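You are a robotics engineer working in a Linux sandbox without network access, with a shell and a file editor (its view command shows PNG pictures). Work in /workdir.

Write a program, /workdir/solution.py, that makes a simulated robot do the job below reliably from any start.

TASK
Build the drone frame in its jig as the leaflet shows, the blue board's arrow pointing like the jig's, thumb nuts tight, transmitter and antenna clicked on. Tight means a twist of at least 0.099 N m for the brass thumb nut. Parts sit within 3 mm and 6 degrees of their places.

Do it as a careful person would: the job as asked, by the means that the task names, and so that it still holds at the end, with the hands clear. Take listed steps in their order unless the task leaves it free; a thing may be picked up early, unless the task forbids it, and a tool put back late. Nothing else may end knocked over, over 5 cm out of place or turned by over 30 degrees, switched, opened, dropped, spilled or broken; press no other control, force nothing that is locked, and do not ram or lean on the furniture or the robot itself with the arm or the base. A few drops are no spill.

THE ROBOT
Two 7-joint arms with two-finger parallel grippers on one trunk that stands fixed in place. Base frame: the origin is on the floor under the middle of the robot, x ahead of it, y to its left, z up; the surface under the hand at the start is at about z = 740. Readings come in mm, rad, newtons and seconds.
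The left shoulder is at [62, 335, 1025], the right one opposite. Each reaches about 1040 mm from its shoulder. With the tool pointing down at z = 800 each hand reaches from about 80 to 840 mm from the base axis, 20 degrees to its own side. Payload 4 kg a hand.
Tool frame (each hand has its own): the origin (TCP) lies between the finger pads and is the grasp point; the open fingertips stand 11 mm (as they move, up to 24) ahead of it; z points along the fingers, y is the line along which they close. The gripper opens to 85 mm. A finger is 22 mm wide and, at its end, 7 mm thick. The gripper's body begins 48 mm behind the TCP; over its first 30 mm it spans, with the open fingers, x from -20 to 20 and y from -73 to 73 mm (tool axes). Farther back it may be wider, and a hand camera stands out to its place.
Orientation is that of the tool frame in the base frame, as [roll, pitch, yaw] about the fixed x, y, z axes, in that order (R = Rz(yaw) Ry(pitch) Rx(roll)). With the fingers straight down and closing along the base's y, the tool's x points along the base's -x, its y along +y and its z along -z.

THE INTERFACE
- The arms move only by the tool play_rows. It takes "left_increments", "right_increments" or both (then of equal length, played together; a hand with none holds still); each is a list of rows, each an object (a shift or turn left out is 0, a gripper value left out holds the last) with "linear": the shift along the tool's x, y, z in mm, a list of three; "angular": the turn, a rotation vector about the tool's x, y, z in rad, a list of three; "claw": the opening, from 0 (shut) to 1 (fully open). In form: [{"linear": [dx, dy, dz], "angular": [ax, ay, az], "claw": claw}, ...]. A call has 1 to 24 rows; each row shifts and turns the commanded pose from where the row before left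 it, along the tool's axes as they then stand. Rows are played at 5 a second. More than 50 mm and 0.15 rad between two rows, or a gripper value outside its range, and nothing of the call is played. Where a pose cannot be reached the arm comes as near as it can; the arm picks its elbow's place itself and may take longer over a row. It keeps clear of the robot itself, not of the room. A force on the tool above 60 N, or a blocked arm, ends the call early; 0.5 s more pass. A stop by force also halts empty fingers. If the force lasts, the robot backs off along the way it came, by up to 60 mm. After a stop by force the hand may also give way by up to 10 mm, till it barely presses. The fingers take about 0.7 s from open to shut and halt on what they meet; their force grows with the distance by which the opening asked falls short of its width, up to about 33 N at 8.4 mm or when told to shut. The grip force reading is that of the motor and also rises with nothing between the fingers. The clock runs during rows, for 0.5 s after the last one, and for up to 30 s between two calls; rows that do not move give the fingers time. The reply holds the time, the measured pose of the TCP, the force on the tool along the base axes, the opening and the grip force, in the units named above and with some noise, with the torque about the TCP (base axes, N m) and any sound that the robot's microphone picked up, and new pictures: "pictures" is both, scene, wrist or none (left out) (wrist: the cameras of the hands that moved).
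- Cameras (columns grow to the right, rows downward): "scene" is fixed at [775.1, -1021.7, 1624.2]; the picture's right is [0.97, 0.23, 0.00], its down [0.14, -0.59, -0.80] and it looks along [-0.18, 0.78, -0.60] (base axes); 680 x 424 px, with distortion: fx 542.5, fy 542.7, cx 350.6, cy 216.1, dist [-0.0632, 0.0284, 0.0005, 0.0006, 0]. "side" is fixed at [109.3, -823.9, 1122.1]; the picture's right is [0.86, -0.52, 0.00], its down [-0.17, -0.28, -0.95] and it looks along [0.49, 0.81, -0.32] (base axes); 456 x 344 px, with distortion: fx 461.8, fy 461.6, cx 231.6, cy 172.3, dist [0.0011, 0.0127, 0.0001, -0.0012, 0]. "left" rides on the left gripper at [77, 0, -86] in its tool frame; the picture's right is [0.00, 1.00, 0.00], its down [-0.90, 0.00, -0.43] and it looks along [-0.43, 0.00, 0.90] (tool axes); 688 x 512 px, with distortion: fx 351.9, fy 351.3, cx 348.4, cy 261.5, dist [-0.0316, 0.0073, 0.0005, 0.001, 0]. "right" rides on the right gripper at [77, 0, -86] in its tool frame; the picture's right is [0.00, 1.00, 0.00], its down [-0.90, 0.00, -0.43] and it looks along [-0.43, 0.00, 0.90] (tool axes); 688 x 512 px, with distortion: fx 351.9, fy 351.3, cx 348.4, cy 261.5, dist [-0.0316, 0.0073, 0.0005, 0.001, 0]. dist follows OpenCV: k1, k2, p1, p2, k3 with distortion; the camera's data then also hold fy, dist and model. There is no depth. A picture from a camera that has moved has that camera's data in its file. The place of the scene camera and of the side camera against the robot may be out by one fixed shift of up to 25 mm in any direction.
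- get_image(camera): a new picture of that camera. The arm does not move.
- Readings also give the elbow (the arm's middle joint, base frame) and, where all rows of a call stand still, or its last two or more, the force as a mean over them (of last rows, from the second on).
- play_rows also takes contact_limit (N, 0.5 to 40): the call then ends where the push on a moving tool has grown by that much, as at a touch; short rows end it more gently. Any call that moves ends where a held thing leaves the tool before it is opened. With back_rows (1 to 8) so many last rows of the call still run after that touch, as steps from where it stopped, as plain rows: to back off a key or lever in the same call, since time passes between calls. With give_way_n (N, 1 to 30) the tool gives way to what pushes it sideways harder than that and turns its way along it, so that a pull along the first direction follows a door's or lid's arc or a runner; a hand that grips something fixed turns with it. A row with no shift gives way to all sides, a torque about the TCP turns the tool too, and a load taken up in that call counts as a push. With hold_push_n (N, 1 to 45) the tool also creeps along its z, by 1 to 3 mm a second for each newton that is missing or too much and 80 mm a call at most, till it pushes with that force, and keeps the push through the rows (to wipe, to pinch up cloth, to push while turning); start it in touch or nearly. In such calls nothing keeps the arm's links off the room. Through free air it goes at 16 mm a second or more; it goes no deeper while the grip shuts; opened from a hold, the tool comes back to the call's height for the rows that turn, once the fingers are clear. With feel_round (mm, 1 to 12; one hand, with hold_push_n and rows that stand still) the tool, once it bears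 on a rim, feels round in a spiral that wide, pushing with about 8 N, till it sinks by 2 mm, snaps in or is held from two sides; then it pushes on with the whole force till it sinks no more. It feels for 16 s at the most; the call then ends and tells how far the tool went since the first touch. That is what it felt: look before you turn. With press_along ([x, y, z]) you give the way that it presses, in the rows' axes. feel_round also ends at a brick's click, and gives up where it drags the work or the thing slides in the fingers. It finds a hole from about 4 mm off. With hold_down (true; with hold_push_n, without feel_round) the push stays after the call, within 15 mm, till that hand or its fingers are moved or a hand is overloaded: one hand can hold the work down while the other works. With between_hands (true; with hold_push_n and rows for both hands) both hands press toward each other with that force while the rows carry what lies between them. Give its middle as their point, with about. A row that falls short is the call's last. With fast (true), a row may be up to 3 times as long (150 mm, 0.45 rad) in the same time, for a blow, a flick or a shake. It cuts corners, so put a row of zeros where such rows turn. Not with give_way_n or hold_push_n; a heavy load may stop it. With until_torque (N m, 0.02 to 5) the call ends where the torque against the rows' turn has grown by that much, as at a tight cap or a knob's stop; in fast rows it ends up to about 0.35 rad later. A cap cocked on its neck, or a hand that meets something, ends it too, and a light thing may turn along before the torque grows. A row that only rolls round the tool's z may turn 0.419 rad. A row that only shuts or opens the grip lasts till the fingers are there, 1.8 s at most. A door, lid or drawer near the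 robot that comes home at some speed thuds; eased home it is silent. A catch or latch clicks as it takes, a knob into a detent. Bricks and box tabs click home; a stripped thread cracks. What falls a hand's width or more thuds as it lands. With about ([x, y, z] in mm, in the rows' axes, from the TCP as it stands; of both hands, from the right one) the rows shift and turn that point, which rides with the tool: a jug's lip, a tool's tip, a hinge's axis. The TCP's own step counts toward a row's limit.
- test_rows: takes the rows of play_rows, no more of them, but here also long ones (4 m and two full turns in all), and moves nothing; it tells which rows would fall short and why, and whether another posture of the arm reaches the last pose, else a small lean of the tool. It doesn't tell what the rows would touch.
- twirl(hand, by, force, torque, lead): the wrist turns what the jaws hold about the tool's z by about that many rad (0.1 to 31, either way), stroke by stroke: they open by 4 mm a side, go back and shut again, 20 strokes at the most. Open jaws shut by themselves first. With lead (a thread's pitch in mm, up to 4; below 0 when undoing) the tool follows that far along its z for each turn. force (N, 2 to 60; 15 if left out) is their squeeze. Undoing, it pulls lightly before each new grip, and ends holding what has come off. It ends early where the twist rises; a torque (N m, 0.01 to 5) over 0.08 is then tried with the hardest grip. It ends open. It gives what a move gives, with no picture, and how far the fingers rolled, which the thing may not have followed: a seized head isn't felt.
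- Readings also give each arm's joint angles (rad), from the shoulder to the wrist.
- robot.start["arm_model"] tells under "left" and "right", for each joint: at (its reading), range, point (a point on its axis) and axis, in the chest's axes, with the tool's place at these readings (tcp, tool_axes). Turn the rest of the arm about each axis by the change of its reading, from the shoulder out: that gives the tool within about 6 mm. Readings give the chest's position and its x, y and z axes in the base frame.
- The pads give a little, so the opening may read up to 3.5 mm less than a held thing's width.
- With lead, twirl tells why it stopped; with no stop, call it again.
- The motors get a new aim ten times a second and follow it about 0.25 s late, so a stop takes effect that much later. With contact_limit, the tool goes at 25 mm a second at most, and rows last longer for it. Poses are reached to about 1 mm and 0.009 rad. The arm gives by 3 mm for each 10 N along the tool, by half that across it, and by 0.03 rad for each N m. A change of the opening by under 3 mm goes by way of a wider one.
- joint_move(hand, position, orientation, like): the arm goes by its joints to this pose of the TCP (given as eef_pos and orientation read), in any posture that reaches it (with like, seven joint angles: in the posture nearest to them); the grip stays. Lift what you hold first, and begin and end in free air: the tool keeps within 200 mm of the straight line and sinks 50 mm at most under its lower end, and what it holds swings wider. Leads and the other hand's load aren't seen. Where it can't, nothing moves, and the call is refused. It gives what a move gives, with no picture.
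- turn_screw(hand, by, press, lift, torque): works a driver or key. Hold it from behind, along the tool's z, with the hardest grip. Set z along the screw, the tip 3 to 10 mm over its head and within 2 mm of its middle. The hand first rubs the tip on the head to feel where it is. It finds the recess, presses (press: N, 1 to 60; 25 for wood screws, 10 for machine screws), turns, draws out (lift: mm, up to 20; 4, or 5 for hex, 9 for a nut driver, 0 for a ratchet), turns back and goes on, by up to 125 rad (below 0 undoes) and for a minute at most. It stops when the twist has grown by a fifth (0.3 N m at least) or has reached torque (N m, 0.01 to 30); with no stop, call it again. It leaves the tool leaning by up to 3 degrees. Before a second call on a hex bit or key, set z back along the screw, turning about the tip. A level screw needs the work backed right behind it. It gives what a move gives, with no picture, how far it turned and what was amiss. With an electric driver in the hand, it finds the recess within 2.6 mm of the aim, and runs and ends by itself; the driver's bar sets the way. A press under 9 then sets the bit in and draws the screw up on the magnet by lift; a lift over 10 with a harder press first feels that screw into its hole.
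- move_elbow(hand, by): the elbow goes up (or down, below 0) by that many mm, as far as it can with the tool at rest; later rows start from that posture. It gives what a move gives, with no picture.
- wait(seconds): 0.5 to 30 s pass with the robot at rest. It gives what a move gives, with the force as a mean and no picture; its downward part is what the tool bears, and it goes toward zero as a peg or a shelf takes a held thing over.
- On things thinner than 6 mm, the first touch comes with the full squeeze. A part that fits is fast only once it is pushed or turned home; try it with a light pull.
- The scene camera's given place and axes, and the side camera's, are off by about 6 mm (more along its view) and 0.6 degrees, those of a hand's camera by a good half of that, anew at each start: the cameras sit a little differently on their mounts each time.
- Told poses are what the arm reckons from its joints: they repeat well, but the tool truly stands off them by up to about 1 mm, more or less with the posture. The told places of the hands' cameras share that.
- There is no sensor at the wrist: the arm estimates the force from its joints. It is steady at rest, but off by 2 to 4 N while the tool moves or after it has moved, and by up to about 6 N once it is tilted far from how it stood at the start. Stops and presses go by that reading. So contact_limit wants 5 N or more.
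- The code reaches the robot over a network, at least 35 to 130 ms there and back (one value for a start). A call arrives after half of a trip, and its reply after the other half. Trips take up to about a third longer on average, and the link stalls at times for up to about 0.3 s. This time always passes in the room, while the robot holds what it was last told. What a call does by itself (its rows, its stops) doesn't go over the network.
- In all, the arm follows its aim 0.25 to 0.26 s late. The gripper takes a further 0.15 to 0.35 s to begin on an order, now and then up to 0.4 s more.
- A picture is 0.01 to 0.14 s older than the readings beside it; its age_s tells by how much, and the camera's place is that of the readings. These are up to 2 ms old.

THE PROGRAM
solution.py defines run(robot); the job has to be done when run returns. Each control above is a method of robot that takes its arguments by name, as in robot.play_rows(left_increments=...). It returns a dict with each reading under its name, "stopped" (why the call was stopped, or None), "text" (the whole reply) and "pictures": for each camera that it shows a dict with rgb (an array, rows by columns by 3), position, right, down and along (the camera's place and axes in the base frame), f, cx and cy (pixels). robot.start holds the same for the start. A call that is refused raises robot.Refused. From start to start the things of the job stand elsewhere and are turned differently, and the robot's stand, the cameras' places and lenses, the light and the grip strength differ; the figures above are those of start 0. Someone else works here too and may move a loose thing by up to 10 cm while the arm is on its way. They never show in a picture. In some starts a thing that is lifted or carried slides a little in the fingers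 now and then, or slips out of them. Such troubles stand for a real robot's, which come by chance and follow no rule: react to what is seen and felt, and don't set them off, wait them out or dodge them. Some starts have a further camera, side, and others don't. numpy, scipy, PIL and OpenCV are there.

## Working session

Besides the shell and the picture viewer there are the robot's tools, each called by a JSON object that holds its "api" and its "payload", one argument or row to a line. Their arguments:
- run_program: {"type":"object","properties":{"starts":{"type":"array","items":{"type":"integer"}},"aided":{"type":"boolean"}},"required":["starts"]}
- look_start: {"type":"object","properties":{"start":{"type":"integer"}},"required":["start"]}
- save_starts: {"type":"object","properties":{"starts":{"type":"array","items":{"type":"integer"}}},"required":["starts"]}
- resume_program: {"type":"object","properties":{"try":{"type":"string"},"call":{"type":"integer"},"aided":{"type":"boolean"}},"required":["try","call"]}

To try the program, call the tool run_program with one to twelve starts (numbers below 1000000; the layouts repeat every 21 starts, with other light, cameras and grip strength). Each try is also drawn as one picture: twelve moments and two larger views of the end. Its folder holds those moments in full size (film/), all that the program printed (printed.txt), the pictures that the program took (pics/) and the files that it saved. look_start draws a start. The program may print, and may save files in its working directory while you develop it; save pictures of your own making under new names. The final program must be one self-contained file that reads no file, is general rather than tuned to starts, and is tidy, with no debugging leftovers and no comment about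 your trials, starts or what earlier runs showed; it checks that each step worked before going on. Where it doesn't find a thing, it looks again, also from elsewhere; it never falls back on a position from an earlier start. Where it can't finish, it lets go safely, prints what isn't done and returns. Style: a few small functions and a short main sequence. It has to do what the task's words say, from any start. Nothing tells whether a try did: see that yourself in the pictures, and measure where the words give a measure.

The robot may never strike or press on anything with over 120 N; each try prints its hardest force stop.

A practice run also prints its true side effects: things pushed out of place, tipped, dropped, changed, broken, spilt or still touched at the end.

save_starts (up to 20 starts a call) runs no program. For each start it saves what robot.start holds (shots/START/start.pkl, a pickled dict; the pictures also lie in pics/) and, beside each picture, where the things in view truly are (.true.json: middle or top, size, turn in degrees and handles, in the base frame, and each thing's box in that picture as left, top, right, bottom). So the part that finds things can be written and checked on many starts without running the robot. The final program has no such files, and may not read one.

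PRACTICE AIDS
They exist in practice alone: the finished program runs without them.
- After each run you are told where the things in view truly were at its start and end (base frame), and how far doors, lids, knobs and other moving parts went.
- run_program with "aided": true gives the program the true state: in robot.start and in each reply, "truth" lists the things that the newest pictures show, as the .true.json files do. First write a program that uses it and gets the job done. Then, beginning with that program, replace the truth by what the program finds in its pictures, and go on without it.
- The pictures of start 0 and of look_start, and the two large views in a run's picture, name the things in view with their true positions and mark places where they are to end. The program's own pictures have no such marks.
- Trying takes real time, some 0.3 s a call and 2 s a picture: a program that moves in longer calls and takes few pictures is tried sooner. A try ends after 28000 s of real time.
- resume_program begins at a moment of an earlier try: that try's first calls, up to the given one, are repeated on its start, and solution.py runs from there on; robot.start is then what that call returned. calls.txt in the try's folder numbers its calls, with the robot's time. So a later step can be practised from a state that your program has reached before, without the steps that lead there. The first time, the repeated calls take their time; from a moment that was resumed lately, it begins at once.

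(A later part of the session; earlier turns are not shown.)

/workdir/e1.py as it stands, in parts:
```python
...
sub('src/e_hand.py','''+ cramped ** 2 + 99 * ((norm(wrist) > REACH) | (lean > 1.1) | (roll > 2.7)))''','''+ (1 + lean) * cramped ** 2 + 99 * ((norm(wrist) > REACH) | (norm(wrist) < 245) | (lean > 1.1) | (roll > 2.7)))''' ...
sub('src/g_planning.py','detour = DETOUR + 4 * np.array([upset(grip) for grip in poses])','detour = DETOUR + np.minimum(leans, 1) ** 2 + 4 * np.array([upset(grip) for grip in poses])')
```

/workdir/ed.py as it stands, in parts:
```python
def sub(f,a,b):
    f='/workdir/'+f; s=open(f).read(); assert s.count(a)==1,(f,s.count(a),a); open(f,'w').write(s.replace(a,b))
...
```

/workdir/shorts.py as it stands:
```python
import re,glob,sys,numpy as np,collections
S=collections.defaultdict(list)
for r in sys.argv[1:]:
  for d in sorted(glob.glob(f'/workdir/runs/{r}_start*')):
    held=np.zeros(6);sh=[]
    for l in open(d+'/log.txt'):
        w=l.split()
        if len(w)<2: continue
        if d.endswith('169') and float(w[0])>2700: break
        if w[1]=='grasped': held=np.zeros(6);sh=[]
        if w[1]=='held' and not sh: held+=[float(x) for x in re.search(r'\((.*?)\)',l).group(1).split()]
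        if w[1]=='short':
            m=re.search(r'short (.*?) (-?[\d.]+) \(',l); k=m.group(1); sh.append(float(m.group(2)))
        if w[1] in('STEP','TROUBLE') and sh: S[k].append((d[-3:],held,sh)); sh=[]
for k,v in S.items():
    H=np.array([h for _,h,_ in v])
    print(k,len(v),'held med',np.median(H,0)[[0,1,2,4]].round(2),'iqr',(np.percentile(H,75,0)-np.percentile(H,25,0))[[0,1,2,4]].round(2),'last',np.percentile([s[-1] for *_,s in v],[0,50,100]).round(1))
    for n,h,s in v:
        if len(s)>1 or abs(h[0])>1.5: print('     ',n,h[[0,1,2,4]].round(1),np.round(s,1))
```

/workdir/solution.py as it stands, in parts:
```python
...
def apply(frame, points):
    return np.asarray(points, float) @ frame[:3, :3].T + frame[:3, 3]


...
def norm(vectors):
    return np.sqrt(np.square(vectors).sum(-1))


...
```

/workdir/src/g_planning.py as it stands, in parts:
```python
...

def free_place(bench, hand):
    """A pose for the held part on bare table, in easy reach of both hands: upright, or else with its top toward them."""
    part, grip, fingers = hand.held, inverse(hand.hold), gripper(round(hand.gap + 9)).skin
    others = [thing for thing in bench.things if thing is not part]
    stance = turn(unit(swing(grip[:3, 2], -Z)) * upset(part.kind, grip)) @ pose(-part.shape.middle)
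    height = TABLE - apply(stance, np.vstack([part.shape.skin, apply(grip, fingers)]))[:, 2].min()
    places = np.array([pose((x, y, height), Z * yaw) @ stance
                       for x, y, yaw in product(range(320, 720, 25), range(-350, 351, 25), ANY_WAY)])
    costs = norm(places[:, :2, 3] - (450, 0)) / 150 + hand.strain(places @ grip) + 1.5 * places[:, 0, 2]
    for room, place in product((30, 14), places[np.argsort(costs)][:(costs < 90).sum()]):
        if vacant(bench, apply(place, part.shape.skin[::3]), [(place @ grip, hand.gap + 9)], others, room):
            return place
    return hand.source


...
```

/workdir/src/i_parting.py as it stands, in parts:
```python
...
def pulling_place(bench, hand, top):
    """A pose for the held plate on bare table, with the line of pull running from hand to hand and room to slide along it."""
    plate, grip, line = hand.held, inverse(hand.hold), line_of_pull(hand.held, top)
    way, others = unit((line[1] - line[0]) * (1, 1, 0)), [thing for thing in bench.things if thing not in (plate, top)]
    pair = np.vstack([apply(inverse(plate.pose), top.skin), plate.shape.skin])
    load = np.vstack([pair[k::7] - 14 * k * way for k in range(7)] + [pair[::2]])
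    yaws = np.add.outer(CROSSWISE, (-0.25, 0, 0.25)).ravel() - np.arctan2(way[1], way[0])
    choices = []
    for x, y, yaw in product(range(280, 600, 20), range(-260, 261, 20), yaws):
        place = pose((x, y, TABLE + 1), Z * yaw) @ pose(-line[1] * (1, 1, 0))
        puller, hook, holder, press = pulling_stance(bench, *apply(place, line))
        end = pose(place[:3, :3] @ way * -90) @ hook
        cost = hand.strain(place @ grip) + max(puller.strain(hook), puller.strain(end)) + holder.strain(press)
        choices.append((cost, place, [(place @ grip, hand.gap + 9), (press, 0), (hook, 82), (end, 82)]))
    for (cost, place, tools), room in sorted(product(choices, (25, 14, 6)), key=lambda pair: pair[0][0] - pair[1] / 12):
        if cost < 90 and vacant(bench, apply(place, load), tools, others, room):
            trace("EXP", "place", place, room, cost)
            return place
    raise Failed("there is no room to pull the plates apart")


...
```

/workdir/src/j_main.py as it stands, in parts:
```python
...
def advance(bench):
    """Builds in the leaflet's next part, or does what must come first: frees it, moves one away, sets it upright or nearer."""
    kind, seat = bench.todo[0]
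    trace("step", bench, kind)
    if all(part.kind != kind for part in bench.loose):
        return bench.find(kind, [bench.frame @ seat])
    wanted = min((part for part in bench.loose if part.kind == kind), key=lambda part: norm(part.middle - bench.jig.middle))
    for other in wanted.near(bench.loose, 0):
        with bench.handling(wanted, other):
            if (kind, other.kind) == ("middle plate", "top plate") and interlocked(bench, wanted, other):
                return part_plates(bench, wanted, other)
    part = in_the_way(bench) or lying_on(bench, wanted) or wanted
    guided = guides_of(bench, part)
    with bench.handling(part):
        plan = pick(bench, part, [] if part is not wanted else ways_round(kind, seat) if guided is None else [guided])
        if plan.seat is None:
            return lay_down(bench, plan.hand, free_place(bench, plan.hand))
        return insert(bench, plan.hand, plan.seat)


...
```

View /workdir/view/a.png

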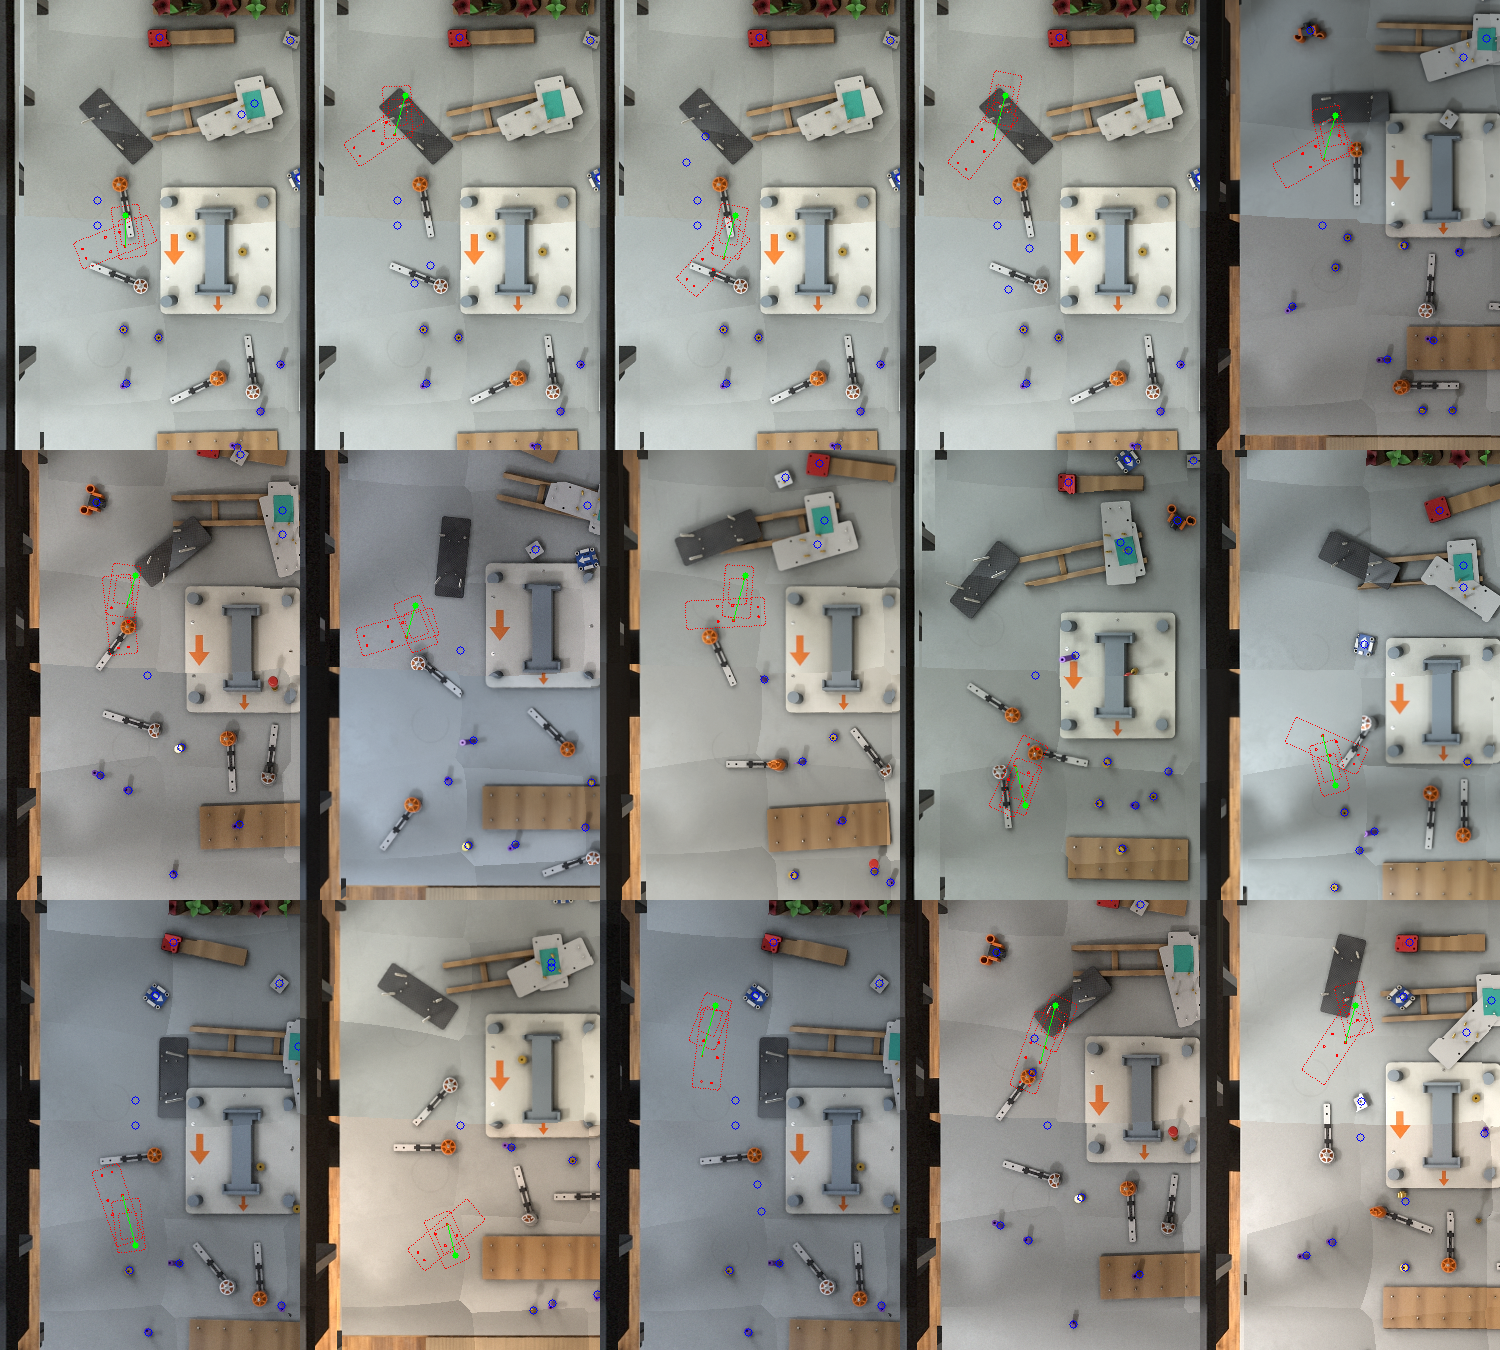

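```bash
cd /workdir && export OMP_NUM_THREADS=1; python - <<'E'
from ed import *
sub('src/g_planning.py','''def free_place(bench, hand):
    """A pose for the held part on bare table, in easy reach of both hands: upright, or else with its top toward them."""''','''def free_place(bench, hand, aside=False):
    """A pose for the held part on bare table, between the hands or aside: upright, or else with its top toward them."""''')
sub('src/g_planning.py','''    costs = norm(places[:, :2, 3] - (450, 0)) / 150 + hand''','''    handy = (450, hand.shoulder[1] * aside)
    costs = norm(places[:, :2, 3] - handy) / 150 + hand''')
sub('src/j_main.py','free_place(bench, plan.hand))','free_place(bench, plan.hand, aside=part is not wanted))')
sub('src/i_parting.py','''    load = np.vstack([pair[k::7] - 14 * k * way for k in range(7)] + [pair[::2]])
''','''    loads = {room: np.vstack([pair[k::7] - run * k / 6 * way for k in range(7)] + [pair[::2]])
             for room, run in ((25, 85), (14, 85), (6, 70), (0, 30))}
''')
sub('src/i_parting.py','product(choices, (25, 14, 6)), key=lambda pair: pair[0][0] - pair[1] / 12)','product(choices, loads), key=lambda pair: pair[0][0] - 0.6 * np.sqrt(pair[1]))')
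sub('src/i_parting.py','apply(place, load), tools','apply(place, loads[room]), tools')
E
python build.py; python t_v.py 039_start169:{392.2,2103.5}; python -m pyflakes solution.py 2>/dev/null | head; cp -r src src_040
```

```text
1731 lines
039_start169:392.2 place [380.33 -33.88 741.00 y20.8 t0.0,0.0] 6 0.90 13s
039_start169:2103.5 place [376.18 -67.73 741.00 y46.5 t0.0,0.0] 25 1.40 6s
```

{"api": "run_program", "payload": {
  "starts": [189,192,193,195,197,198,200,202,203,204]
}}

```text
start 189: the program ran to its end; ended at 1741 s after 776 calls; force stops 0; side effects: none; picture: runs/040_start189/film.png
truly, at the start (base frame, mm): bottom plate middle [419.0, 146.0, 770.0], turned -169.0 degrees; middle plate middle [455.0, 264.0, 751.0], turned 174.0 degrees; top plate middle [673.0, 354.0, 754.0], turned -92.0 degrees; orange motor arm middle [515.0, -140.0, 757.0], turned -88.0 degrees; orange motor arm middle [595.0, -119.0, 757.0], turned -120.0 degrees; silver motor arm middle [362.0, -96.0, 757.0], turned -68.0 degrees; silver motor arm middle [688.0, -138.0, 757.0], turned -92.0 degrees; purple spacer middle [654.0, -377.0, 755.0], turned -144.0 degrees; purple spacer middle [792.0, -128.0, 755.0], turned 69.0 degrees; purple spacer middle [455.0, -277.0, 763.0], turned -1.0 degrees; purple spacer middle [670.0, 24.0, 764.0], turned -99.0 degrees; red speed controller middle [508.0, 450.0, 754.0], turned -72.0 degrees; blue flight controller middle [342.0, 457.0, 744.0], turned -177.0 degrees; orange camera middle [787.0, 471.0, 750.0], turned -151.0 degrees; brass thumb nut middle [760.0, -348.0, 745.0], turned -49.0 degrees; brass thumb nut middle [352.0, -318.0, 745.0], turned 34.0 degrees
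truly, at the end (base frame, mm): bottom plate middle [588.0, 100.0, 789.0], turned -90.0 degrees; middle plate middle [588.0, 100.0, 783.0], turned -90.0 degrees; top plate middle [588.0, 100.0, 805.0], turned 90.0 degrees; orange motor arm middle [536.0, 30.0, 784.0], turned -139.0 degrees; orange motor arm middle [640.0, 31.0, 784.0], turned -41.0 degrees; silver motor arm middle [534.0, 167.0, 784.0], turned 141.0 degrees; silver motor arm middle [640.0, 169.0, 784.0], turned 41.0 degrees; purple spacer middle [567.0, 58.0, 789.0], turned -83.0 degrees; purple spacer middle [609.0, 142.0, 789.0], turned 138.0 degrees; purple spacer middle [567.0, 142.0, 789.0], turned 25.0 degrees; purple spacer middle [609.0, 58.0, 789.0], turned -22.0 degrees; red speed controller middle [588.0, 100.0, 777.0], turned -180.0 degrees; blue flight controller middle [588.0, 100.0, 785.0], turned -90.0 degrees; orange camera middle [587.0, 46.0, 784.0], turned -90.0 degrees; brass thumb nut middle [567.0, 58.0, 811.0], turned -55.0 degrees; brass thumb nut middle [567.0, 142.0, 811.0], turned 63.0 degrees
The frame is built.

start 192: the program ran to its end; ended at 1862 s after 792 calls; force stops 0; side effects: none; picture: runs/040_start192/film.png
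truly, at the start (base frame, mm): bottom plate middle [398.0, 135.0, 770.0], turned -28.0 degrees; middle plate middle [394.0, 369.0, 751.0], turned -99.0 degrees; top plate middle [721.0, 332.0, 754.0], turned -97.0 degrees; orange motor arm middle [655.0, -123.0, 757.0], turned -116.0 degrees; orange motor arm middle [317.0, -49.0, 757.0], turned 44.0 degrees; silver motor arm middle [363.0, -210.0, 757.0], turned 51.0 degrees; silver motor arm middle [743.0, 179.0, 757.0], turned 95.0 degrees; purple spacer middle [813.0, -210.0, 755.0], turned 94.0 degrees; purple spacer middle [481.0, -374.0, 755.0], turned -69.0 degrees; purple spacer middle [665.0, 14.0, 764.0], turned -8.0 degrees; purple spacer middle [443.0, -221.0, 755.0], turned -3.0 degrees; red speed controller middle [446.0, 490.0, 754.0], turned -88.0 degrees; blue flight controller middle [760.0, 515.0, 744.0], turned 72.0 degrees; orange camera middle [683.0, 495.0, 750.0], turned -172.0 degrees; brass thumb nut middle [687.0, -308.0, 753.0], turned -61.0 degrees; brass thumb nut middle [745.0, -132.0, 745.0], turned -53.0 degrees
truly, at the end (base frame, mm): bottom plate middle [588.0, 100.0, 789.0], turned 90.0 degrees; middle plate middle [588.0, 101.0, 783.0], turned -90.0 degrees; top plate middle [588.0, 101.0, 805.0], turned -90.0 degrees; orange motor arm middle [640.0, 32.0, 784.0], turned -40.0 degrees; orange motor arm middle [538.0, 30.0, 784.0], turned -136.0 degrees; silver motor arm middle [534.0, 168.0, 784.0], turned 142.0 degrees; silver motor arm middle [640.0, 170.0, 784.0], turned 41.0 degrees; purple spacer middle [566.0, 143.0, 789.0], turned 108.0 degrees; purple spacer middle [567.0, 59.0, 789.0], turned -16.0 degrees; purple spacer middle [609.0, 59.0, 789.0], turned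 -22.0 degrees; purple spacer middle [609.0, 143.0, 789.0], turned 24.0 degrees; red speed controller middle [588.0, 101.0, 777.0], turned -90.0 degrees; blue flight controller middle [588.0, 101.0, 785.0], turned -90.0 degrees; orange camera middle [588.0, 46.0, 784.0], turned -90.0 degrees; brass thumb nut middle [567.0, 58.0, 811.0], turned -78.0 degrees; brass thumb nut middle [567.0, 142.0, 811.0], turned -79.0 degrees
The frame is built.

start 193: the program ran to its end; ended at 1661 s after 700 calls; force stops 0; side effects: none; picture: runs/040_start193/film.png
truly, at the start (base frame, mm): bottom plate middle [398.0, 44.0, 765.0], turned 76.0 degrees; middle plate middle [511.0, 206.0, 763.0], turned 100.0 degrees; top plate middle [672.0, 200.0, 754.0], turned -91.0 degrees; orange motor arm middle [460.0, -238.0, 757.0], turned 27.0 degrees; orange motor arm middle [556.0, -523.0, 757.0], turned -153.0 degrees; silver motor arm middle [590.0, -266.0, 757.0], turned 75.0 degrees; silver motor arm middle [665.0, -290.0, 757.0], turned -95.0 degrees; purple spacer middle [321.0, -441.0, 755.0], turned 142.0 degrees; purple spacer middle [372.0, -398.0, 755.0], turned 4.0 degrees; purple spacer middle [528.0, -325.0, 755.0], turned 158.0 degrees; purple spacer middle [499.0, -319.0, 755.0], turned -102.0 degrees; red speed controller middle [581.0, 376.0, 754.0], turned -85.0 degrees; blue flight controller middle [863.0, 284.0, 744.0], turned -62.0 degrees; orange camera middle [750.0, 227.0, 750.0], turned 11.0 degrees; brass thumb nut middle [741.0, -202.0, 745.0], turned 7.0 degrees; brass thumb nut middle [810.0, -410.0, 745.0], turned -19.0 degrees
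truly, at the end (base frame, mm): bottom plate middle [588.0, -50.0, 789.0], turned 90.0 degrees; middle plate middle [588.0, -50.0, 783.0], turned -90.0 degrees; top plate middle [588.0, -50.0, 805.0], turned -90.0 degrees; orange motor arm middle [640.0, -119.0, 784.0], turned -40.0 degrees; orange motor arm middle [535.0, -119.0, 784.0], turned -140.0 degrees; silver motor arm middle [641.0, 19.0, 784.0], turned 40.0 degrees; silver motor arm middle [535.0, 18.0, 784.0], turned 141.0 degrees; purple spacer middle [567.0, -92.0, 789.0], turned 180.0 degrees; purple spacer middle [567.0, -8.0, 789.0], turned 52.0 degrees; purple spacer middle [609.0, -92.0, 789.0], turned -135.0 degrees; purple spacer middle [609.0, -8.0, 789.0], turned -82.0 degrees; red speed controller middle [588.0, -51.0, 777.0], turned 0.0 degrees; blue flight controller middle [588.0, -50.0, 785.0], turned -90.0 degrees; orange camera middle [588.0, -105.0, 784.0], turned -90.0 degrees; brass thumb nut middle [567.0, -8.0, 811.0], turned -6.0 degrees; brass thumb nut middle [567.0, -92.0, 811.0], turned 10.0 degrees
The frame is built.

start 195: the program ran to its end; ended at 1772 s after 737 calls; force stops 0; side effects: none; picture: runs/040_start195/film.png
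truly, at the start (base frame, mm): bottom plate middle [426.0, 128.0, 771.0], turned -95.0 degrees; middle plate middle [546.0, 166.0, 763.0], turned 102.0 degrees; top plate middle [672.0, 144.0, 754.0], turned -90.0 degrees; orange motor arm middle [688.0, -262.0, 757.0], turned -111.0 degrees; orange motor arm middle [400.0, -153.0, 757.0], turned 26.0 degrees; silver motor arm middle [430.0, -64.0, 757.0], turned -9.0 degrees; silver motor arm middle [765.0, -252.0, 757.0], turned 93.0 degrees; purple spacer middle [631.0, -172.0, 764.0], turned -14.0 degrees; purple spacer middle [491.0, -145.0, 755.0], turned -150.0 degrees; purple spacer middle [795.0, -368.0, 755.0], turned 16.0 degrees; purple spacer middle [515.0, -294.0, 755.0], turned -101.0 degrees; red speed controller middle [549.0, 313.0, 754.0], turned -91.0 degrees; blue flight controller middle [740.0, 338.0, 744.0], turned -78.0 degrees; orange camera middle [959.0, 233.0, 750.0], turned -35.0 degrees; brass thumb nut middle [513.0, -399.0, 753.0], turned 76.0 degrees; brass thumb nut middle [724.0, -519.0, 745.0], turned -37.0 degrees
truly, at the end (base frame, mm): bottom plate middle [638.0, -50.0, 789.0], turned -90.0 degrees; middle plate middle [638.0, -50.0, 783.0], turned -90.0 degrees; top plate middle [638.0, -49.0, 805.0], turned -90.0 degrees; orange motor arm middle [689.0, -119.0, 784.0], turned -41.0 degrees; orange motor arm middle [586.0, -119.0, 784.0], turned -139.0 degrees; silver motor arm middle [690.0, 19.0, 784.0], turned 40.0 degrees; silver motor arm middle [585.0, 18.0, 784.0], turned 141.0 degrees; purple spacer middle [659.0, -92.0, 789.0], turned -7.0 degrees; purple spacer middle [659.0, -7.0, 789.0], turned -155.0 degrees; purple spacer middle [617.0, -91.0, 789.0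], turned 45.0 degrees; purple spacer middle [617.0, -8.0, 789.0], turned -89.0 degrees; red speed controller middle [638.0, -49.0, 777.0], turned -90.0 degrees; blue flight controller middle [637.0, -49.0, 785.0], turned -90.0 degrees; orange camera middle [638.0, -104.0, 784.0], turned -90.0 degrees; brass thumb nut middle [659.0, -8.0, 811.0], turned 58.0 degrees; brass thumb nut middle [617.0, -92.0, 811.0], turned -54.0 degrees
The frame is built.

start 197: the program ran to its end; ended at 1835 s after 787 calls; force stops 0; side effects: none; picture: runs/040_start197/film.png
truly, at the start (base frame, mm): bottom plate middle [449.0, 143.0, 765.0], turned 120.0 degrees; middle plate middle [641.0, 379.0, 765.0], turned 26.0 degrees; top plate middle [694.0, 333.0, 754.0], turned -110.0 degrees; orange motor arm middle [481.0, -124.0, 757.0], turned 95.0 degrees; orange motor arm middle [831.0, -209.0, 757.0], turned 61.0 degrees; silver motor arm middle [613.0, -111.0, 757.0], turned -95.0 degrees; silver motor arm middle [733.0, -78.0, 757.0], turned -175.0 degrees; purple spacer middle [636.0, -288.0, 764.0], turned 85.0 degrees; purple spacer middle [419.0, -60.0, 755.0], turned 140.0 degrees; purple spacer middle [675.0, -358.0, 755.0], turned 21.0 degrees; purple spacer middle [683.0, -144.0, 755.0], turned -87.0 degrees; red speed controller middle [503.0, 507.0, 754.0], turned -93.0 degrees; blue flight controller middle [689.0, 226.0, 752.0], turned -65.0 degrees; orange camera middle [862.0, 451.0, 750.0], turned 41.0 degrees; brass thumb nut middle [621.0, -343.0, 745.0], turned 77.0 degrees; brass thumb nut middle [800.0, -25.0, 745.0], turned -152.0 degrees
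truly, at the end (base frame, mm): bottom plate middle [638.0, 100.0, 789.0], turned 90.0 degrees; middle plate middle [638.0, 100.0, 783.0], turned -90.0 degrees; top plate middle [638.0, 100.0, 805.0], turned 90.0 degrees; orange motor arm middle [691.0, 32.0, 784.0], turned -39.0 degrees; orange motor arm middle [586.0, 30.0, 784.0], turned -139.0 degrees; silver motor arm middle [691.0, 169.0, 784.0], turned 40.0 degrees; silver motor arm middle [585.0, 169.0, 784.0], turned 140.0 degrees; purple spacer middle [617.0, 141.0, 789.0], turned -33.0 degrees; purple spacer middle [659.0, 142.0, 789.0], turned 163.0 degrees; purple spacer middle [617.0, 58.0, 789.0], turned 66.0 degrees; purple spacer middle [659.0, 58.0, 789.0], turned -90.0 degrees; red speed controller middle [637.0, 100.0, 777.0], turned -90.0 degrees; blue flight controller middle [638.0, 100.0, 785.0], turned -90.0 degrees; orange camera middle [638.0, 45.0, 784.0], turned -91.0 degrees; brass thumb nut middle [617.0, 58.0, 811.0], turned 105.0 degrees; brass thumb nut middle [659.0, 142.0, 811.0], turned 128.0 degrees
The frame is built.

start 198: the program ran to its end; ended at 1754 s after 736 calls; force stops 0; side effects: none; picture: runs/040_start198/film.png
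truly, at the start (base frame, mm): bottom plate middle [398.0, 321.0, 773.0], turned -163.0 degrees; middle plate middle [731.0, 417.0, 758.0], turned 177.0 degrees; top plate middle [650.0, 341.0, 754.0], turned -89.0 degrees; orange motor arm middle [275.0, -226.0, 757.0], turned -125.0 degrees; orange motor arm middle [377.0, 83.0, 757.0], turned 70.0 degrees; silver motor arm middle [336.0, -53.0, 757.0], turned 16.0 degrees; silver motor arm middle [639.0, -115.0, 757.0], turned -133.0 degrees; purple spacer middle [758.0, -182.0, 755.0], turned -153.0 degrees; purple spacer middle [834.0, -144.0, 755.0], turned 59.0 degrees; purple spacer middle [544.0, -191.0, 755.0], turned -34.0 degrees; purple spacer middle [385.0, -115.0, 755.0], turned -141.0 degrees; red speed controller middle [485.0, 453.0, 754.0], turned -80.0 degrees; blue flight controller middle [326.0, 424.0, 744.0], turned -46.0 degrees; orange camera middle [825.0, 502.0, 750.0], turned -116.0 degrees; brass thumb nut middle [551.0, -57.0, 745.0], turned 145.0 degrees; brass thumb nut middle [653.0, -305.0, 753.0], turned -109.0 degrees
truly, at the end (base frame, mm): bottom plate middle [588.0, 100.0, 789.0], turned -90.0 degrees; middle plate middle [588.0, 100.0, 783.0], turned -90.0 degrees; top plate middle [588.0, 101.0, 805.0], turned 90.0 degrees; orange motor arm middle [537.0, 30.0, 784.0], turned -137.0 degrees; orange motor arm middle [639.0, 30.0, 784.0], turned -43.0 degrees; silver motor arm middle [535.0, 168.0, 784.0], turned 141.0 degrees; silver motor arm middle [641.0, 168.0, 784.0], turned 39.0 degrees; purple spacer middle [567.0, 143.0, 789.0], turned -121.0 degrees; purple spacer middle [567.0, 58.0, 789.0], turned 180.0 degrees; purple spacer middle [609.0, 58.0, 789.0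], turned 0.0 degrees; purple spacer middle [609.0, 142.0, 789.0], turned -117.0 degrees; red speed controller middle [588.0, 100.0, 777.0], turned -90.0 degrees; blue flight controller middle [588.0, 101.0, 785.0], turned -90.0 degrees; orange camera middle [588.0, 46.0, 784.0], turned -90.0 degrees; brass thumb nut middle [609.0, 58.0, 811.0], turned 118.0 degrees; brass thumb nut middle [567.0, 58.0, 811.0], turned -120.0 degrees
The frame is built.

start 200: the program ran to its end; ended at 1891 s after 852 calls; force stops 0; side effects: none; picture: runs/040_start200/film.png
truly, at the start (base frame, mm): bottom plate middle [634.0, 304.0, 777.0], turned -78.0 degrees; middle plate middle [498.0, 64.0, 757.0], turned -102.0 degrees; top plate middle [696.0, 345.0, 754.0], turned -74.0 degrees; orange motor arm middle [476.0, -118.0, 757.0], turned 34.0 degrees; orange motor arm middle [665.0, -168.0, 757.0], turned -92.0 degrees; silver motor arm middle [588.0, -203.0, 757.0], turned -99.0 degrees; silver motor arm middle [714.0, -191.0, 757.0], turned -89.0 degrees; purple spacer middle [778.0, -233.0, 755.0], turned 99.0 degrees; purple spacer middle [637.0, -309.0, 763.0], turned 53.0 degrees; purple spacer middle [779.0, -385.0, 755.0], turned 91.0 degrees; purple spacer middle [358.0, -215.0, 755.0], turned 174.0 degrees; red speed controller middle [556.0, 465.0, 754.0], turned -82.0 degrees; blue flight controller middle [391.0, 257.0, 744.0], turned -9.0 degrees; orange camera middle [796.0, 429.0, 750.0], turned -128.0 degrees; brass thumb nut middle [505.0, -351.0, 753.0], turned 120.0 degrees; brass thumb nut middle [687.0, 138.0, 754.0], turned 52.0 degrees
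truly, at the end (base frame, mm): bottom plate middle [638.0, 51.0, 789.0], turned -90.0 degrees; middle plate middle [638.0, 51.0, 783.0], turned -90.0 degrees; top plate middle [638.0, 51.0, 805.0], turned -90.0 degrees; orange motor arm middle [585.0, -18.0, 784.0], turned -140.0 degrees; orange motor arm middle [691.0, -17.0, 784.0], turned -39.0 degrees; silver motor arm middle [585.0, 120.0, 784.0], turned 140.0 degrees; silver motor arm middle [690.0, 120.0, 784.0], turned 40.0 degrees; purple spacer middle [659.0, 9.0, 789.0], turned 98.0 degrees; purple spacer middle [659.0, 93.0, 789.0], turned 92.0 degrees; purple spacer middle [617.0, 9.0, 789.0], turned 124.0 degrees; purple spacer middle [617.0, 93.0, 789.0], turned -139.0 degrees; red speed controller middle [638.0, 51.0, 777.0], turned -90.0 degrees; blue flight controller middle [638.0, 51.0, 785.0], turned -90.0 degrees; orange camera middle [638.0, -3.0, 784.0], turned -90.0 degrees; brass thumb nut middle [617.0, 9.0, 811.0], turned -41.0 degrees; brass thumb nut middle [659.0, 9.0, 811.0], turned 81.0 degrees
The frame is built.

start 202: the program ran to its end; ended at 1742 s after 746 calls; force stops 0; side effects: none; picture: runs/040_start202/film.png
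truly, at the start (base frame, mm): bottom plate middle [438.0, 294.0, 771.0], turned -158.0 degrees; middle plate middle [647.0, 249.0, 763.0], turned -103.0 degrees; top plate middle [725.0, 291.0, 754.0], turned -89.0 degrees; orange motor arm middle [456.0, 129.0, 757.0], turned 12.0 degrees; orange motor arm middle [414.0, 31.0, 757.0], turned -46.0 degrees; silver motor arm middle [610.0, -191.0, 757.0], turned 68.0 degrees; silver motor arm middle [752.0, -166.0, 757.0], turned 170.0 degrees; purple spacer middle [745.0, -254.0, 755.0], turned 132.0 degrees; purple spacer middle [423.0, -386.0, 755.0], turned 43.0 degrees; purple spacer middle [476.0, -92.0, 755.0], turned -88.0 degrees; purple spacer middle [442.0, -242.0, 755.0], turned 72.0 degrees; red speed controller middle [552.0, 466.0, 754.0], turned -102.0 degrees; blue flight controller middle [595.0, 372.0, 744.0], turned -102.0 degrees; orange camera middle [872.0, 397.0, 750.0], turned 157.0 degrees; brass thumb nut middle [471.0, -353.0, 745.0], turned 20.0 degrees; brass thumb nut middle [731.0, -342.0, 753.0], turned 51.0 degrees
truly, at the end (base frame, mm): bottom plate middle [638.0, 50.0, 789.0], turned -90.0 degrees; middle plate middle [638.0, 50.0, 783.0], turned -90.0 degrees; top plate middle [639.0, 50.0, 805.0], turned -90.0 degrees; orange motor arm middle [691.0, -18.0, 784.0], turned -40.0 degrees; orange motor arm middle [587.0, -20.0, 784.0], turned -138.0 degrees; silver motor arm middle [691.0, 119.0, 784.0], turned 41.0 degrees; silver motor arm middle [585.0, 117.0, 784.0], turned 142.0 degrees; purple spacer middle [659.0, 92.0, 789.0], turned 176.0 degrees; purple spacer middle [618.0, 8.0, 789.0], turned 52.0 degrees; purple spacer middle [660.0, 8.0, 789.0], turned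 -43.0 degrees; purple spacer middle [617.0, 92.0, 789.0], turned 114.0 degrees; red speed controller middle [639.0, 50.0, 777.0], turned -180.0 degrees; blue flight controller middle [639.0, 50.0, 785.0], turned -90.0 degrees; orange camera middle [639.0, -4.0, 784.0], turned -90.0 degrees; brass thumb nut middle [617.0, 8.0, 811.0], turned -58.0 degrees; brass thumb nut middle [617.0, 92.0, 811.0], turned 20.0 degrees
The frame is built.

start 203: the program ran to its end; ended at 1946 s after 888 calls; force stops 0; side effects: none; picture: runs/040_start203/film.png
truly, at the start (base frame, mm): bottom plate middle [469.0, 423.0, 765.0], turned -91.0 degrees; middle plate middle [676.0, 388.0, 762.0], turned 76.0 degrees; top plate middle [753.0, 288.0, 754.0], turned -85.0 degrees; orange motor arm middle [457.0, -188.0, 757.0], turned 88.0 degrees; orange motor arm middle [346.0, -214.0, 757.0], turned -60.0 degrees; silver motor arm middle [400.0, 64.0, 757.0], turned 67.0 degrees; silver motor arm middle [780.0, -204.0, 757.0], turned -106.0 degrees; purple spacer middle [595.0, -243.0, 755.0], turned 40.0 degrees; purple spacer middle [579.0, 18.0, 764.0], turned 64.0 degrees; purple spacer middle [684.0, -214.0, 755.0], turned -165.0 degrees; purple spacer middle [666.0, -131.0, 755.0], turned -110.0 degrees; red speed controller middle [551.0, 410.0, 754.0], turned -85.0 degrees; blue flight controller middle [871.0, 285.0, 744.0], turned 60.0 degrees; orange camera middle [772.0, 181.0, 750.0], turned -147.0 degrees; brass thumb nut middle [689.0, -355.0, 753.0], turned 90.0 degrees; brass thumb nut middle [681.0, 100.0, 754.0], turned -90.0 degrees
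truly, at the end (base frame, mm): bottom plate middle [638.0, 50.0, 789.0], turned -90.0 degrees; middle plate middle [638.0, 50.0, 783.0], turned -90.0 degrees; top plate middle [638.0, 50.0, 805.0], turned 90.0 degrees; orange motor arm middle [691.0, -18.0, 784.0], turned -40.0 degrees; orange motor arm middle [585.0, -18.0, 784.0], turned -141.0 degrees; silver motor arm middle [690.0, 119.0, 784.0], turned 40.0 degrees; silver motor arm middle [586.0, 119.0, 784.0], turned 140.0 degrees; purple spacer middle [617.0, 8.0, 789.0], turned 52.0 degrees; purple spacer middle [659.0, 92.0, 789.0], turned -88.0 degrees; purple spacer middle [617.0, 92.0, 789.0], turned -132.0 degrees; purple spacer middle [659.0, 9.0, 789.0], turned -113.0 degrees; red speed controller middle [638.0, 50.0, 777.0], turned -90.0 degrees; blue flight controller middle [638.0, 50.0, 785.0], turned -90.0 degrees; orange camera middle [638.0, -4.0, 784.0], turned -89.0 degrees; brass thumb nut middle [617.0, 92.0, 811.0], turned 102.0 degrees; brass thumb nut middle [659.0, 8.0, 811.0], turned -28.0 degrees
  return _methods._mean(a, axis=axis, dtype=dtype,
  ret = ret.dtype.type(ret / rcount)
The frame is built.

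start 204: the program ran to its end; ended at 1792 s after 761 calls; force stops 0; side effects: none; picture: runs/040_start204/film.png
truly, at the start (base frame, mm): bottom plate middle [460.0, 244.0, 765.0], turned -90.0 degrees; middle plate middle [507.0, 39.0, 757.0], turned -90.0 degrees; top plate middle [734.0, 294.0, 754.0], turned -79.0 degrees; orange motor arm middle [391.0, -205.0, 757.0], turned -98.0 degrees; orange motor arm middle [765.0, 52.0, 757.0], turned 87.0 degrees; silver motor arm middle [600.0, -182.0, 757.0], turned 87.0 degrees; silver motor arm middle [686.0, -201.0, 757.0], turned -50.0 degrees; purple spacer middle [819.0, -354.0, 755.0], turned 168.0 degrees; purple spacer middle [693.0, -2.0, 764.0], turned -49.0 degrees; purple spacer middle [490.0, -187.0, 755.0], turned -15.0 degrees; purple spacer middle [444.0, -36.0, 755.0], turned -12.0 degrees; red speed controller middle [435.0, 442.0, 754.0], turned -119.0 degrees; blue flight controller middle [560.0, 271.0, 752.0], turned 68.0 degrees; orange camera middle [875.0, 406.0, 750.0], turned 143.0 degrees; brass thumb nut middle [601.0, 103.0, 754.0], turned 143.0 degrees; brass thumb nut middle [742.0, -396.0, 745.0], turned -129.0 degrees
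truly, at the end (base frame, mm): bottom plate middle [638.0, 50.0, 789.0], turned -90.0 degrees; middle plate middle [638.0, 51.0, 783.0], turned -90.0 degrees; top plate middle [638.0, 51.0, 805.0], turned -90.0 degrees; orange motor arm middle [586.0, -19.0, 784.0], turned -139.0 degrees; orange motor arm middle [691.0, -18.0, 784.0], turned -40.0 degrees; silver motor arm middle [690.0, 120.0, 784.0], turned 41.0 degrees; silver motor arm middle [586.0, 119.0, 784.0], turned 141.0 degrees; purple spacer middle [617.0, 9.0, 789.0], turned 180.0 degrees; purple spacer middle [617.0, 93.0, 789.0], turned 16.0 degrees; purple spacer middle [659.0, 93.0, 789.0], turned 0.0 degrees; purple spacer middle [659.0, 9.0, 789.0], turned -3.0 degrees; red speed controller middle [638.0, 51.0, 777.0], turned -90.0 degrees; blue flight controller middle [638.0, 51.0, 785.0], turned -90.0 degrees; orange camera middle [638.0, -3.0, 784.0], turned -90.0 degrees; brass thumb nut middle [659.0, 92.0, 811.0], turned -32.0 degrees; brass thumb nut middle [617.0, 9.0, 811.0], turned -123.0 degrees
The frame is built.
```

```bash
cd /workdir; ./tr 040; python shorts.py 040; grep -h -E "twirled" runs/040_*/log.txt | sed -E 's/^ *[0-9.]+ //; s/[0-9]+\.[0-9]+ rad/X rad/' | cut -c1-110 | sort | uniq -c | sort -rn | head -12; grep -E "seated (antenna|transmitter)" runs/040_*/log.txt | sed -E 's/.*start([0-9]+).*seated/\1/' | paste - -
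```

```text
== 189: ; s13 camera is not where it was @679 | end 1741.1 s19
== 192: ; s0 fingers do not get round the spacer @165; s3 silver arm slipped @374; s5 middle plate is not where it was @494 | end 1861.6 s19
== 193: ; s2 orange arm is not where it was @229 | end 1660.5 s19
== 195:  | end 1771.4 s19
== 197:  | end 1834.5 s19
== 198:  | end 1754.2 s19
== 200: ; s2 orange arm is not where it was @246; s18 nut slipped @1498; s18 fingers do not get round the nut @1530,1564 | end 1891.1 s19
== 202: ; s13 camera is not where it was @669 | end 1742.4 s19
== 203: ; s0 spacer slipped @155; s7 red board slipped @519; s8 blue board slipped @579 | end 1945.9 s19
== 204:  | end 1792.5 s19
bottom plate 10 held med [-0.04  0.02 -0.02 -0.15] iqr [0.35 0.23 0.34 0.16] last [-0.8 -0.4 -0.1]
orange arm 20 held med [-0.1  -0.04  0.16 -0.16] iqr [0.39 0.05 0.27 0.2 ] last [-1.  -0.4  0.2]
      192 [-0.2 -0.   0.3 -0.2] [46.6 -0.6]
silver arm 20 held med [-0.05 -0.04  0.02  0.07] iqr [0.32 0.08 0.29 0.23] last [-0.8 -0.4  0.3]
middle plate 10 held med [-0.01 -0.02 -0.1  -0.  ] iqr [0.26 0.11 0.28 0.29] last [-0.3 -0.   0.2]
transmitter 10 held med [-0.06  0.   -0.11  0.03] iqr [0.22 0.12 0.28 0.14] last [-0.5 -0.2  0.2]
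      198 [ 0.2 -0.  -0.2  0. ] [ 5.1 -0.2]
red board 10 held med [ 0.03 -0.    0.06  0.22] iqr [0.26 0.02 0.5  0.29] last [-0.4 -0.2  0.5]
blue board 10 held med [-0.25  0.06  0.08 -0.22] iqr [0.45 0.14 0.3  0.2 ] last [-0.6 -0.3  0.2]
      198 [-0.   0.1 -0.4 -0.4] [11.9 -0.4]
spacer 40 held med [-0.2  -0.01 -0.02  0.06] iqr [0.25 0.17 0.34 0.07] last [-1.7 -0.7  0.1]
      189 [-0.5 -0.2  0.1 -0. ] [38.7 -1.7]
      198 [-0.4 -0.1  0.   0.1] [39.4 -1.4]
      200 [-0.2 -0.  -0.1  0.1] [38.4 -0.9]
      203 [ 0.3 -0.   0.2  0. ] [39.3 -1.5]
camera 10 held med [-0.12 -0.03  0.35  0.21] iqr [0.52 0.05 0.38 0.38] last [-0.8 -0.2  0.3]
      192 [ 1.6 -0.1 -1.9 10.2] [30.4 -0. ]
      193 [ 0.  -0.   0.3  0. ] [29.9 -0.3]
      195 [-0.3  0.1  0.5 -0. ] [30.  -0.2]
      198 [-0.2  0.1  0.6  0.1] [29.6 -0.8]
      202 [-0.  -0.  -0.2  0.7] [29.8 -0.6]
      203 [-0.6 -0.   0.   0.3] [29.9 -0.3]
top plate 10 held med [-0.    0.    0.08 -0.01] iqr [0.32 0.25 0.26 0.32] last [-0.2 -0.2  0. ]
nut 40 held med [-0.26 -0.02  0.04  0.08] iqr [0.32 0.08 0.42 0.07] last [-2.  -0.2  0.5]
      192 [ 0.  -0.2  4.   1.1] [ 3.  -1.7]
      192 [-0.6 -0.   0.2  0.1] [ 3.7 -1.2]
      197 [-0.3 -0.1  0.   0.1] [ 3.8 -0.6]
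      198 [-0.3 -0.   0.2  0.2] [ 3.1 -2. ]
     80 twirled 
     37 twirled  the twist at the wrist rose to the torque asked for
      1 twirled  it turns too hard, or the strokes slip, at about 0.14 N m
      1 twirled  it turns too hard, or the strokes slip, at about 0.13 N m
      1 twirled  it turns too hard, or the strokes slip, at about 0.12 N m
189 transmitter (-0.03 0.21 -0.17 -0.20 -0.01 0.01) 0.69	189 antenna (-0.29 -0.24 0.71 0.02 0.16 0.00) 0.62
192 transmitter (-0.10 0.03 -0.09 0.13 0.14 -0.44) 0.59	192 antenna (-0.28 0.13 0.40 0.02 0.21 0.00) 0.57
193 transmitter (0.10 -0.08 -0.18 -0.49 -0.03 0.22) 0.74	193 antenna (-0.30 -0.09 0.13 0.09 0.10 -0.00) 0.53
195 transmitter (0.04 -0.55 0.18 -0.05 0.03 -0.00) 0.64	195 antenna (-0.14 -0.14 0.39 -0.13 -0.00 0.00) 0.54
197 transmitter (0.00 0.04 -0.08 -0.11 -0.10 0.17) 0.60	197 antenna (-0.29 0.00 0.82 0.22 0.13 -0.00) 0.65
198 transmitter (-0.04 -0.11 -0.26 -0.23 0.11 0.30) 0.65	198 antenna (-0.09 -0.14 0.47 0.16 0.10 0.00) 0.64
200 transmitter (-0.20 -0.37 0.11 -0.12 0.13 0.20) 0.65	200 antenna (-0.43 -0.09 0.30 0.01 -0.13 0.00) 0.57
202 transmitter (0.13 0.10 -0.11 -0.15 0.08 -0.06) 0.62	202 antenna (-0.05 -0.06 0.59 0.23 -0.03 -0.00) 0.62
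203 transmitter (0.15 -0.19 -0.02 -0.04 -0.00 -0.06) 0.58	203 antenna (-0.34 -0.13 0.13 0.08 -0.13 -0.00) 0.46
204 transmitter (-0.08 -0.20 0.16 -0.29 -0.04 0.25) 0.70	204 antenna (0.03 0.01 0.51 0.04 -0.07 -0.00) 0.58
```

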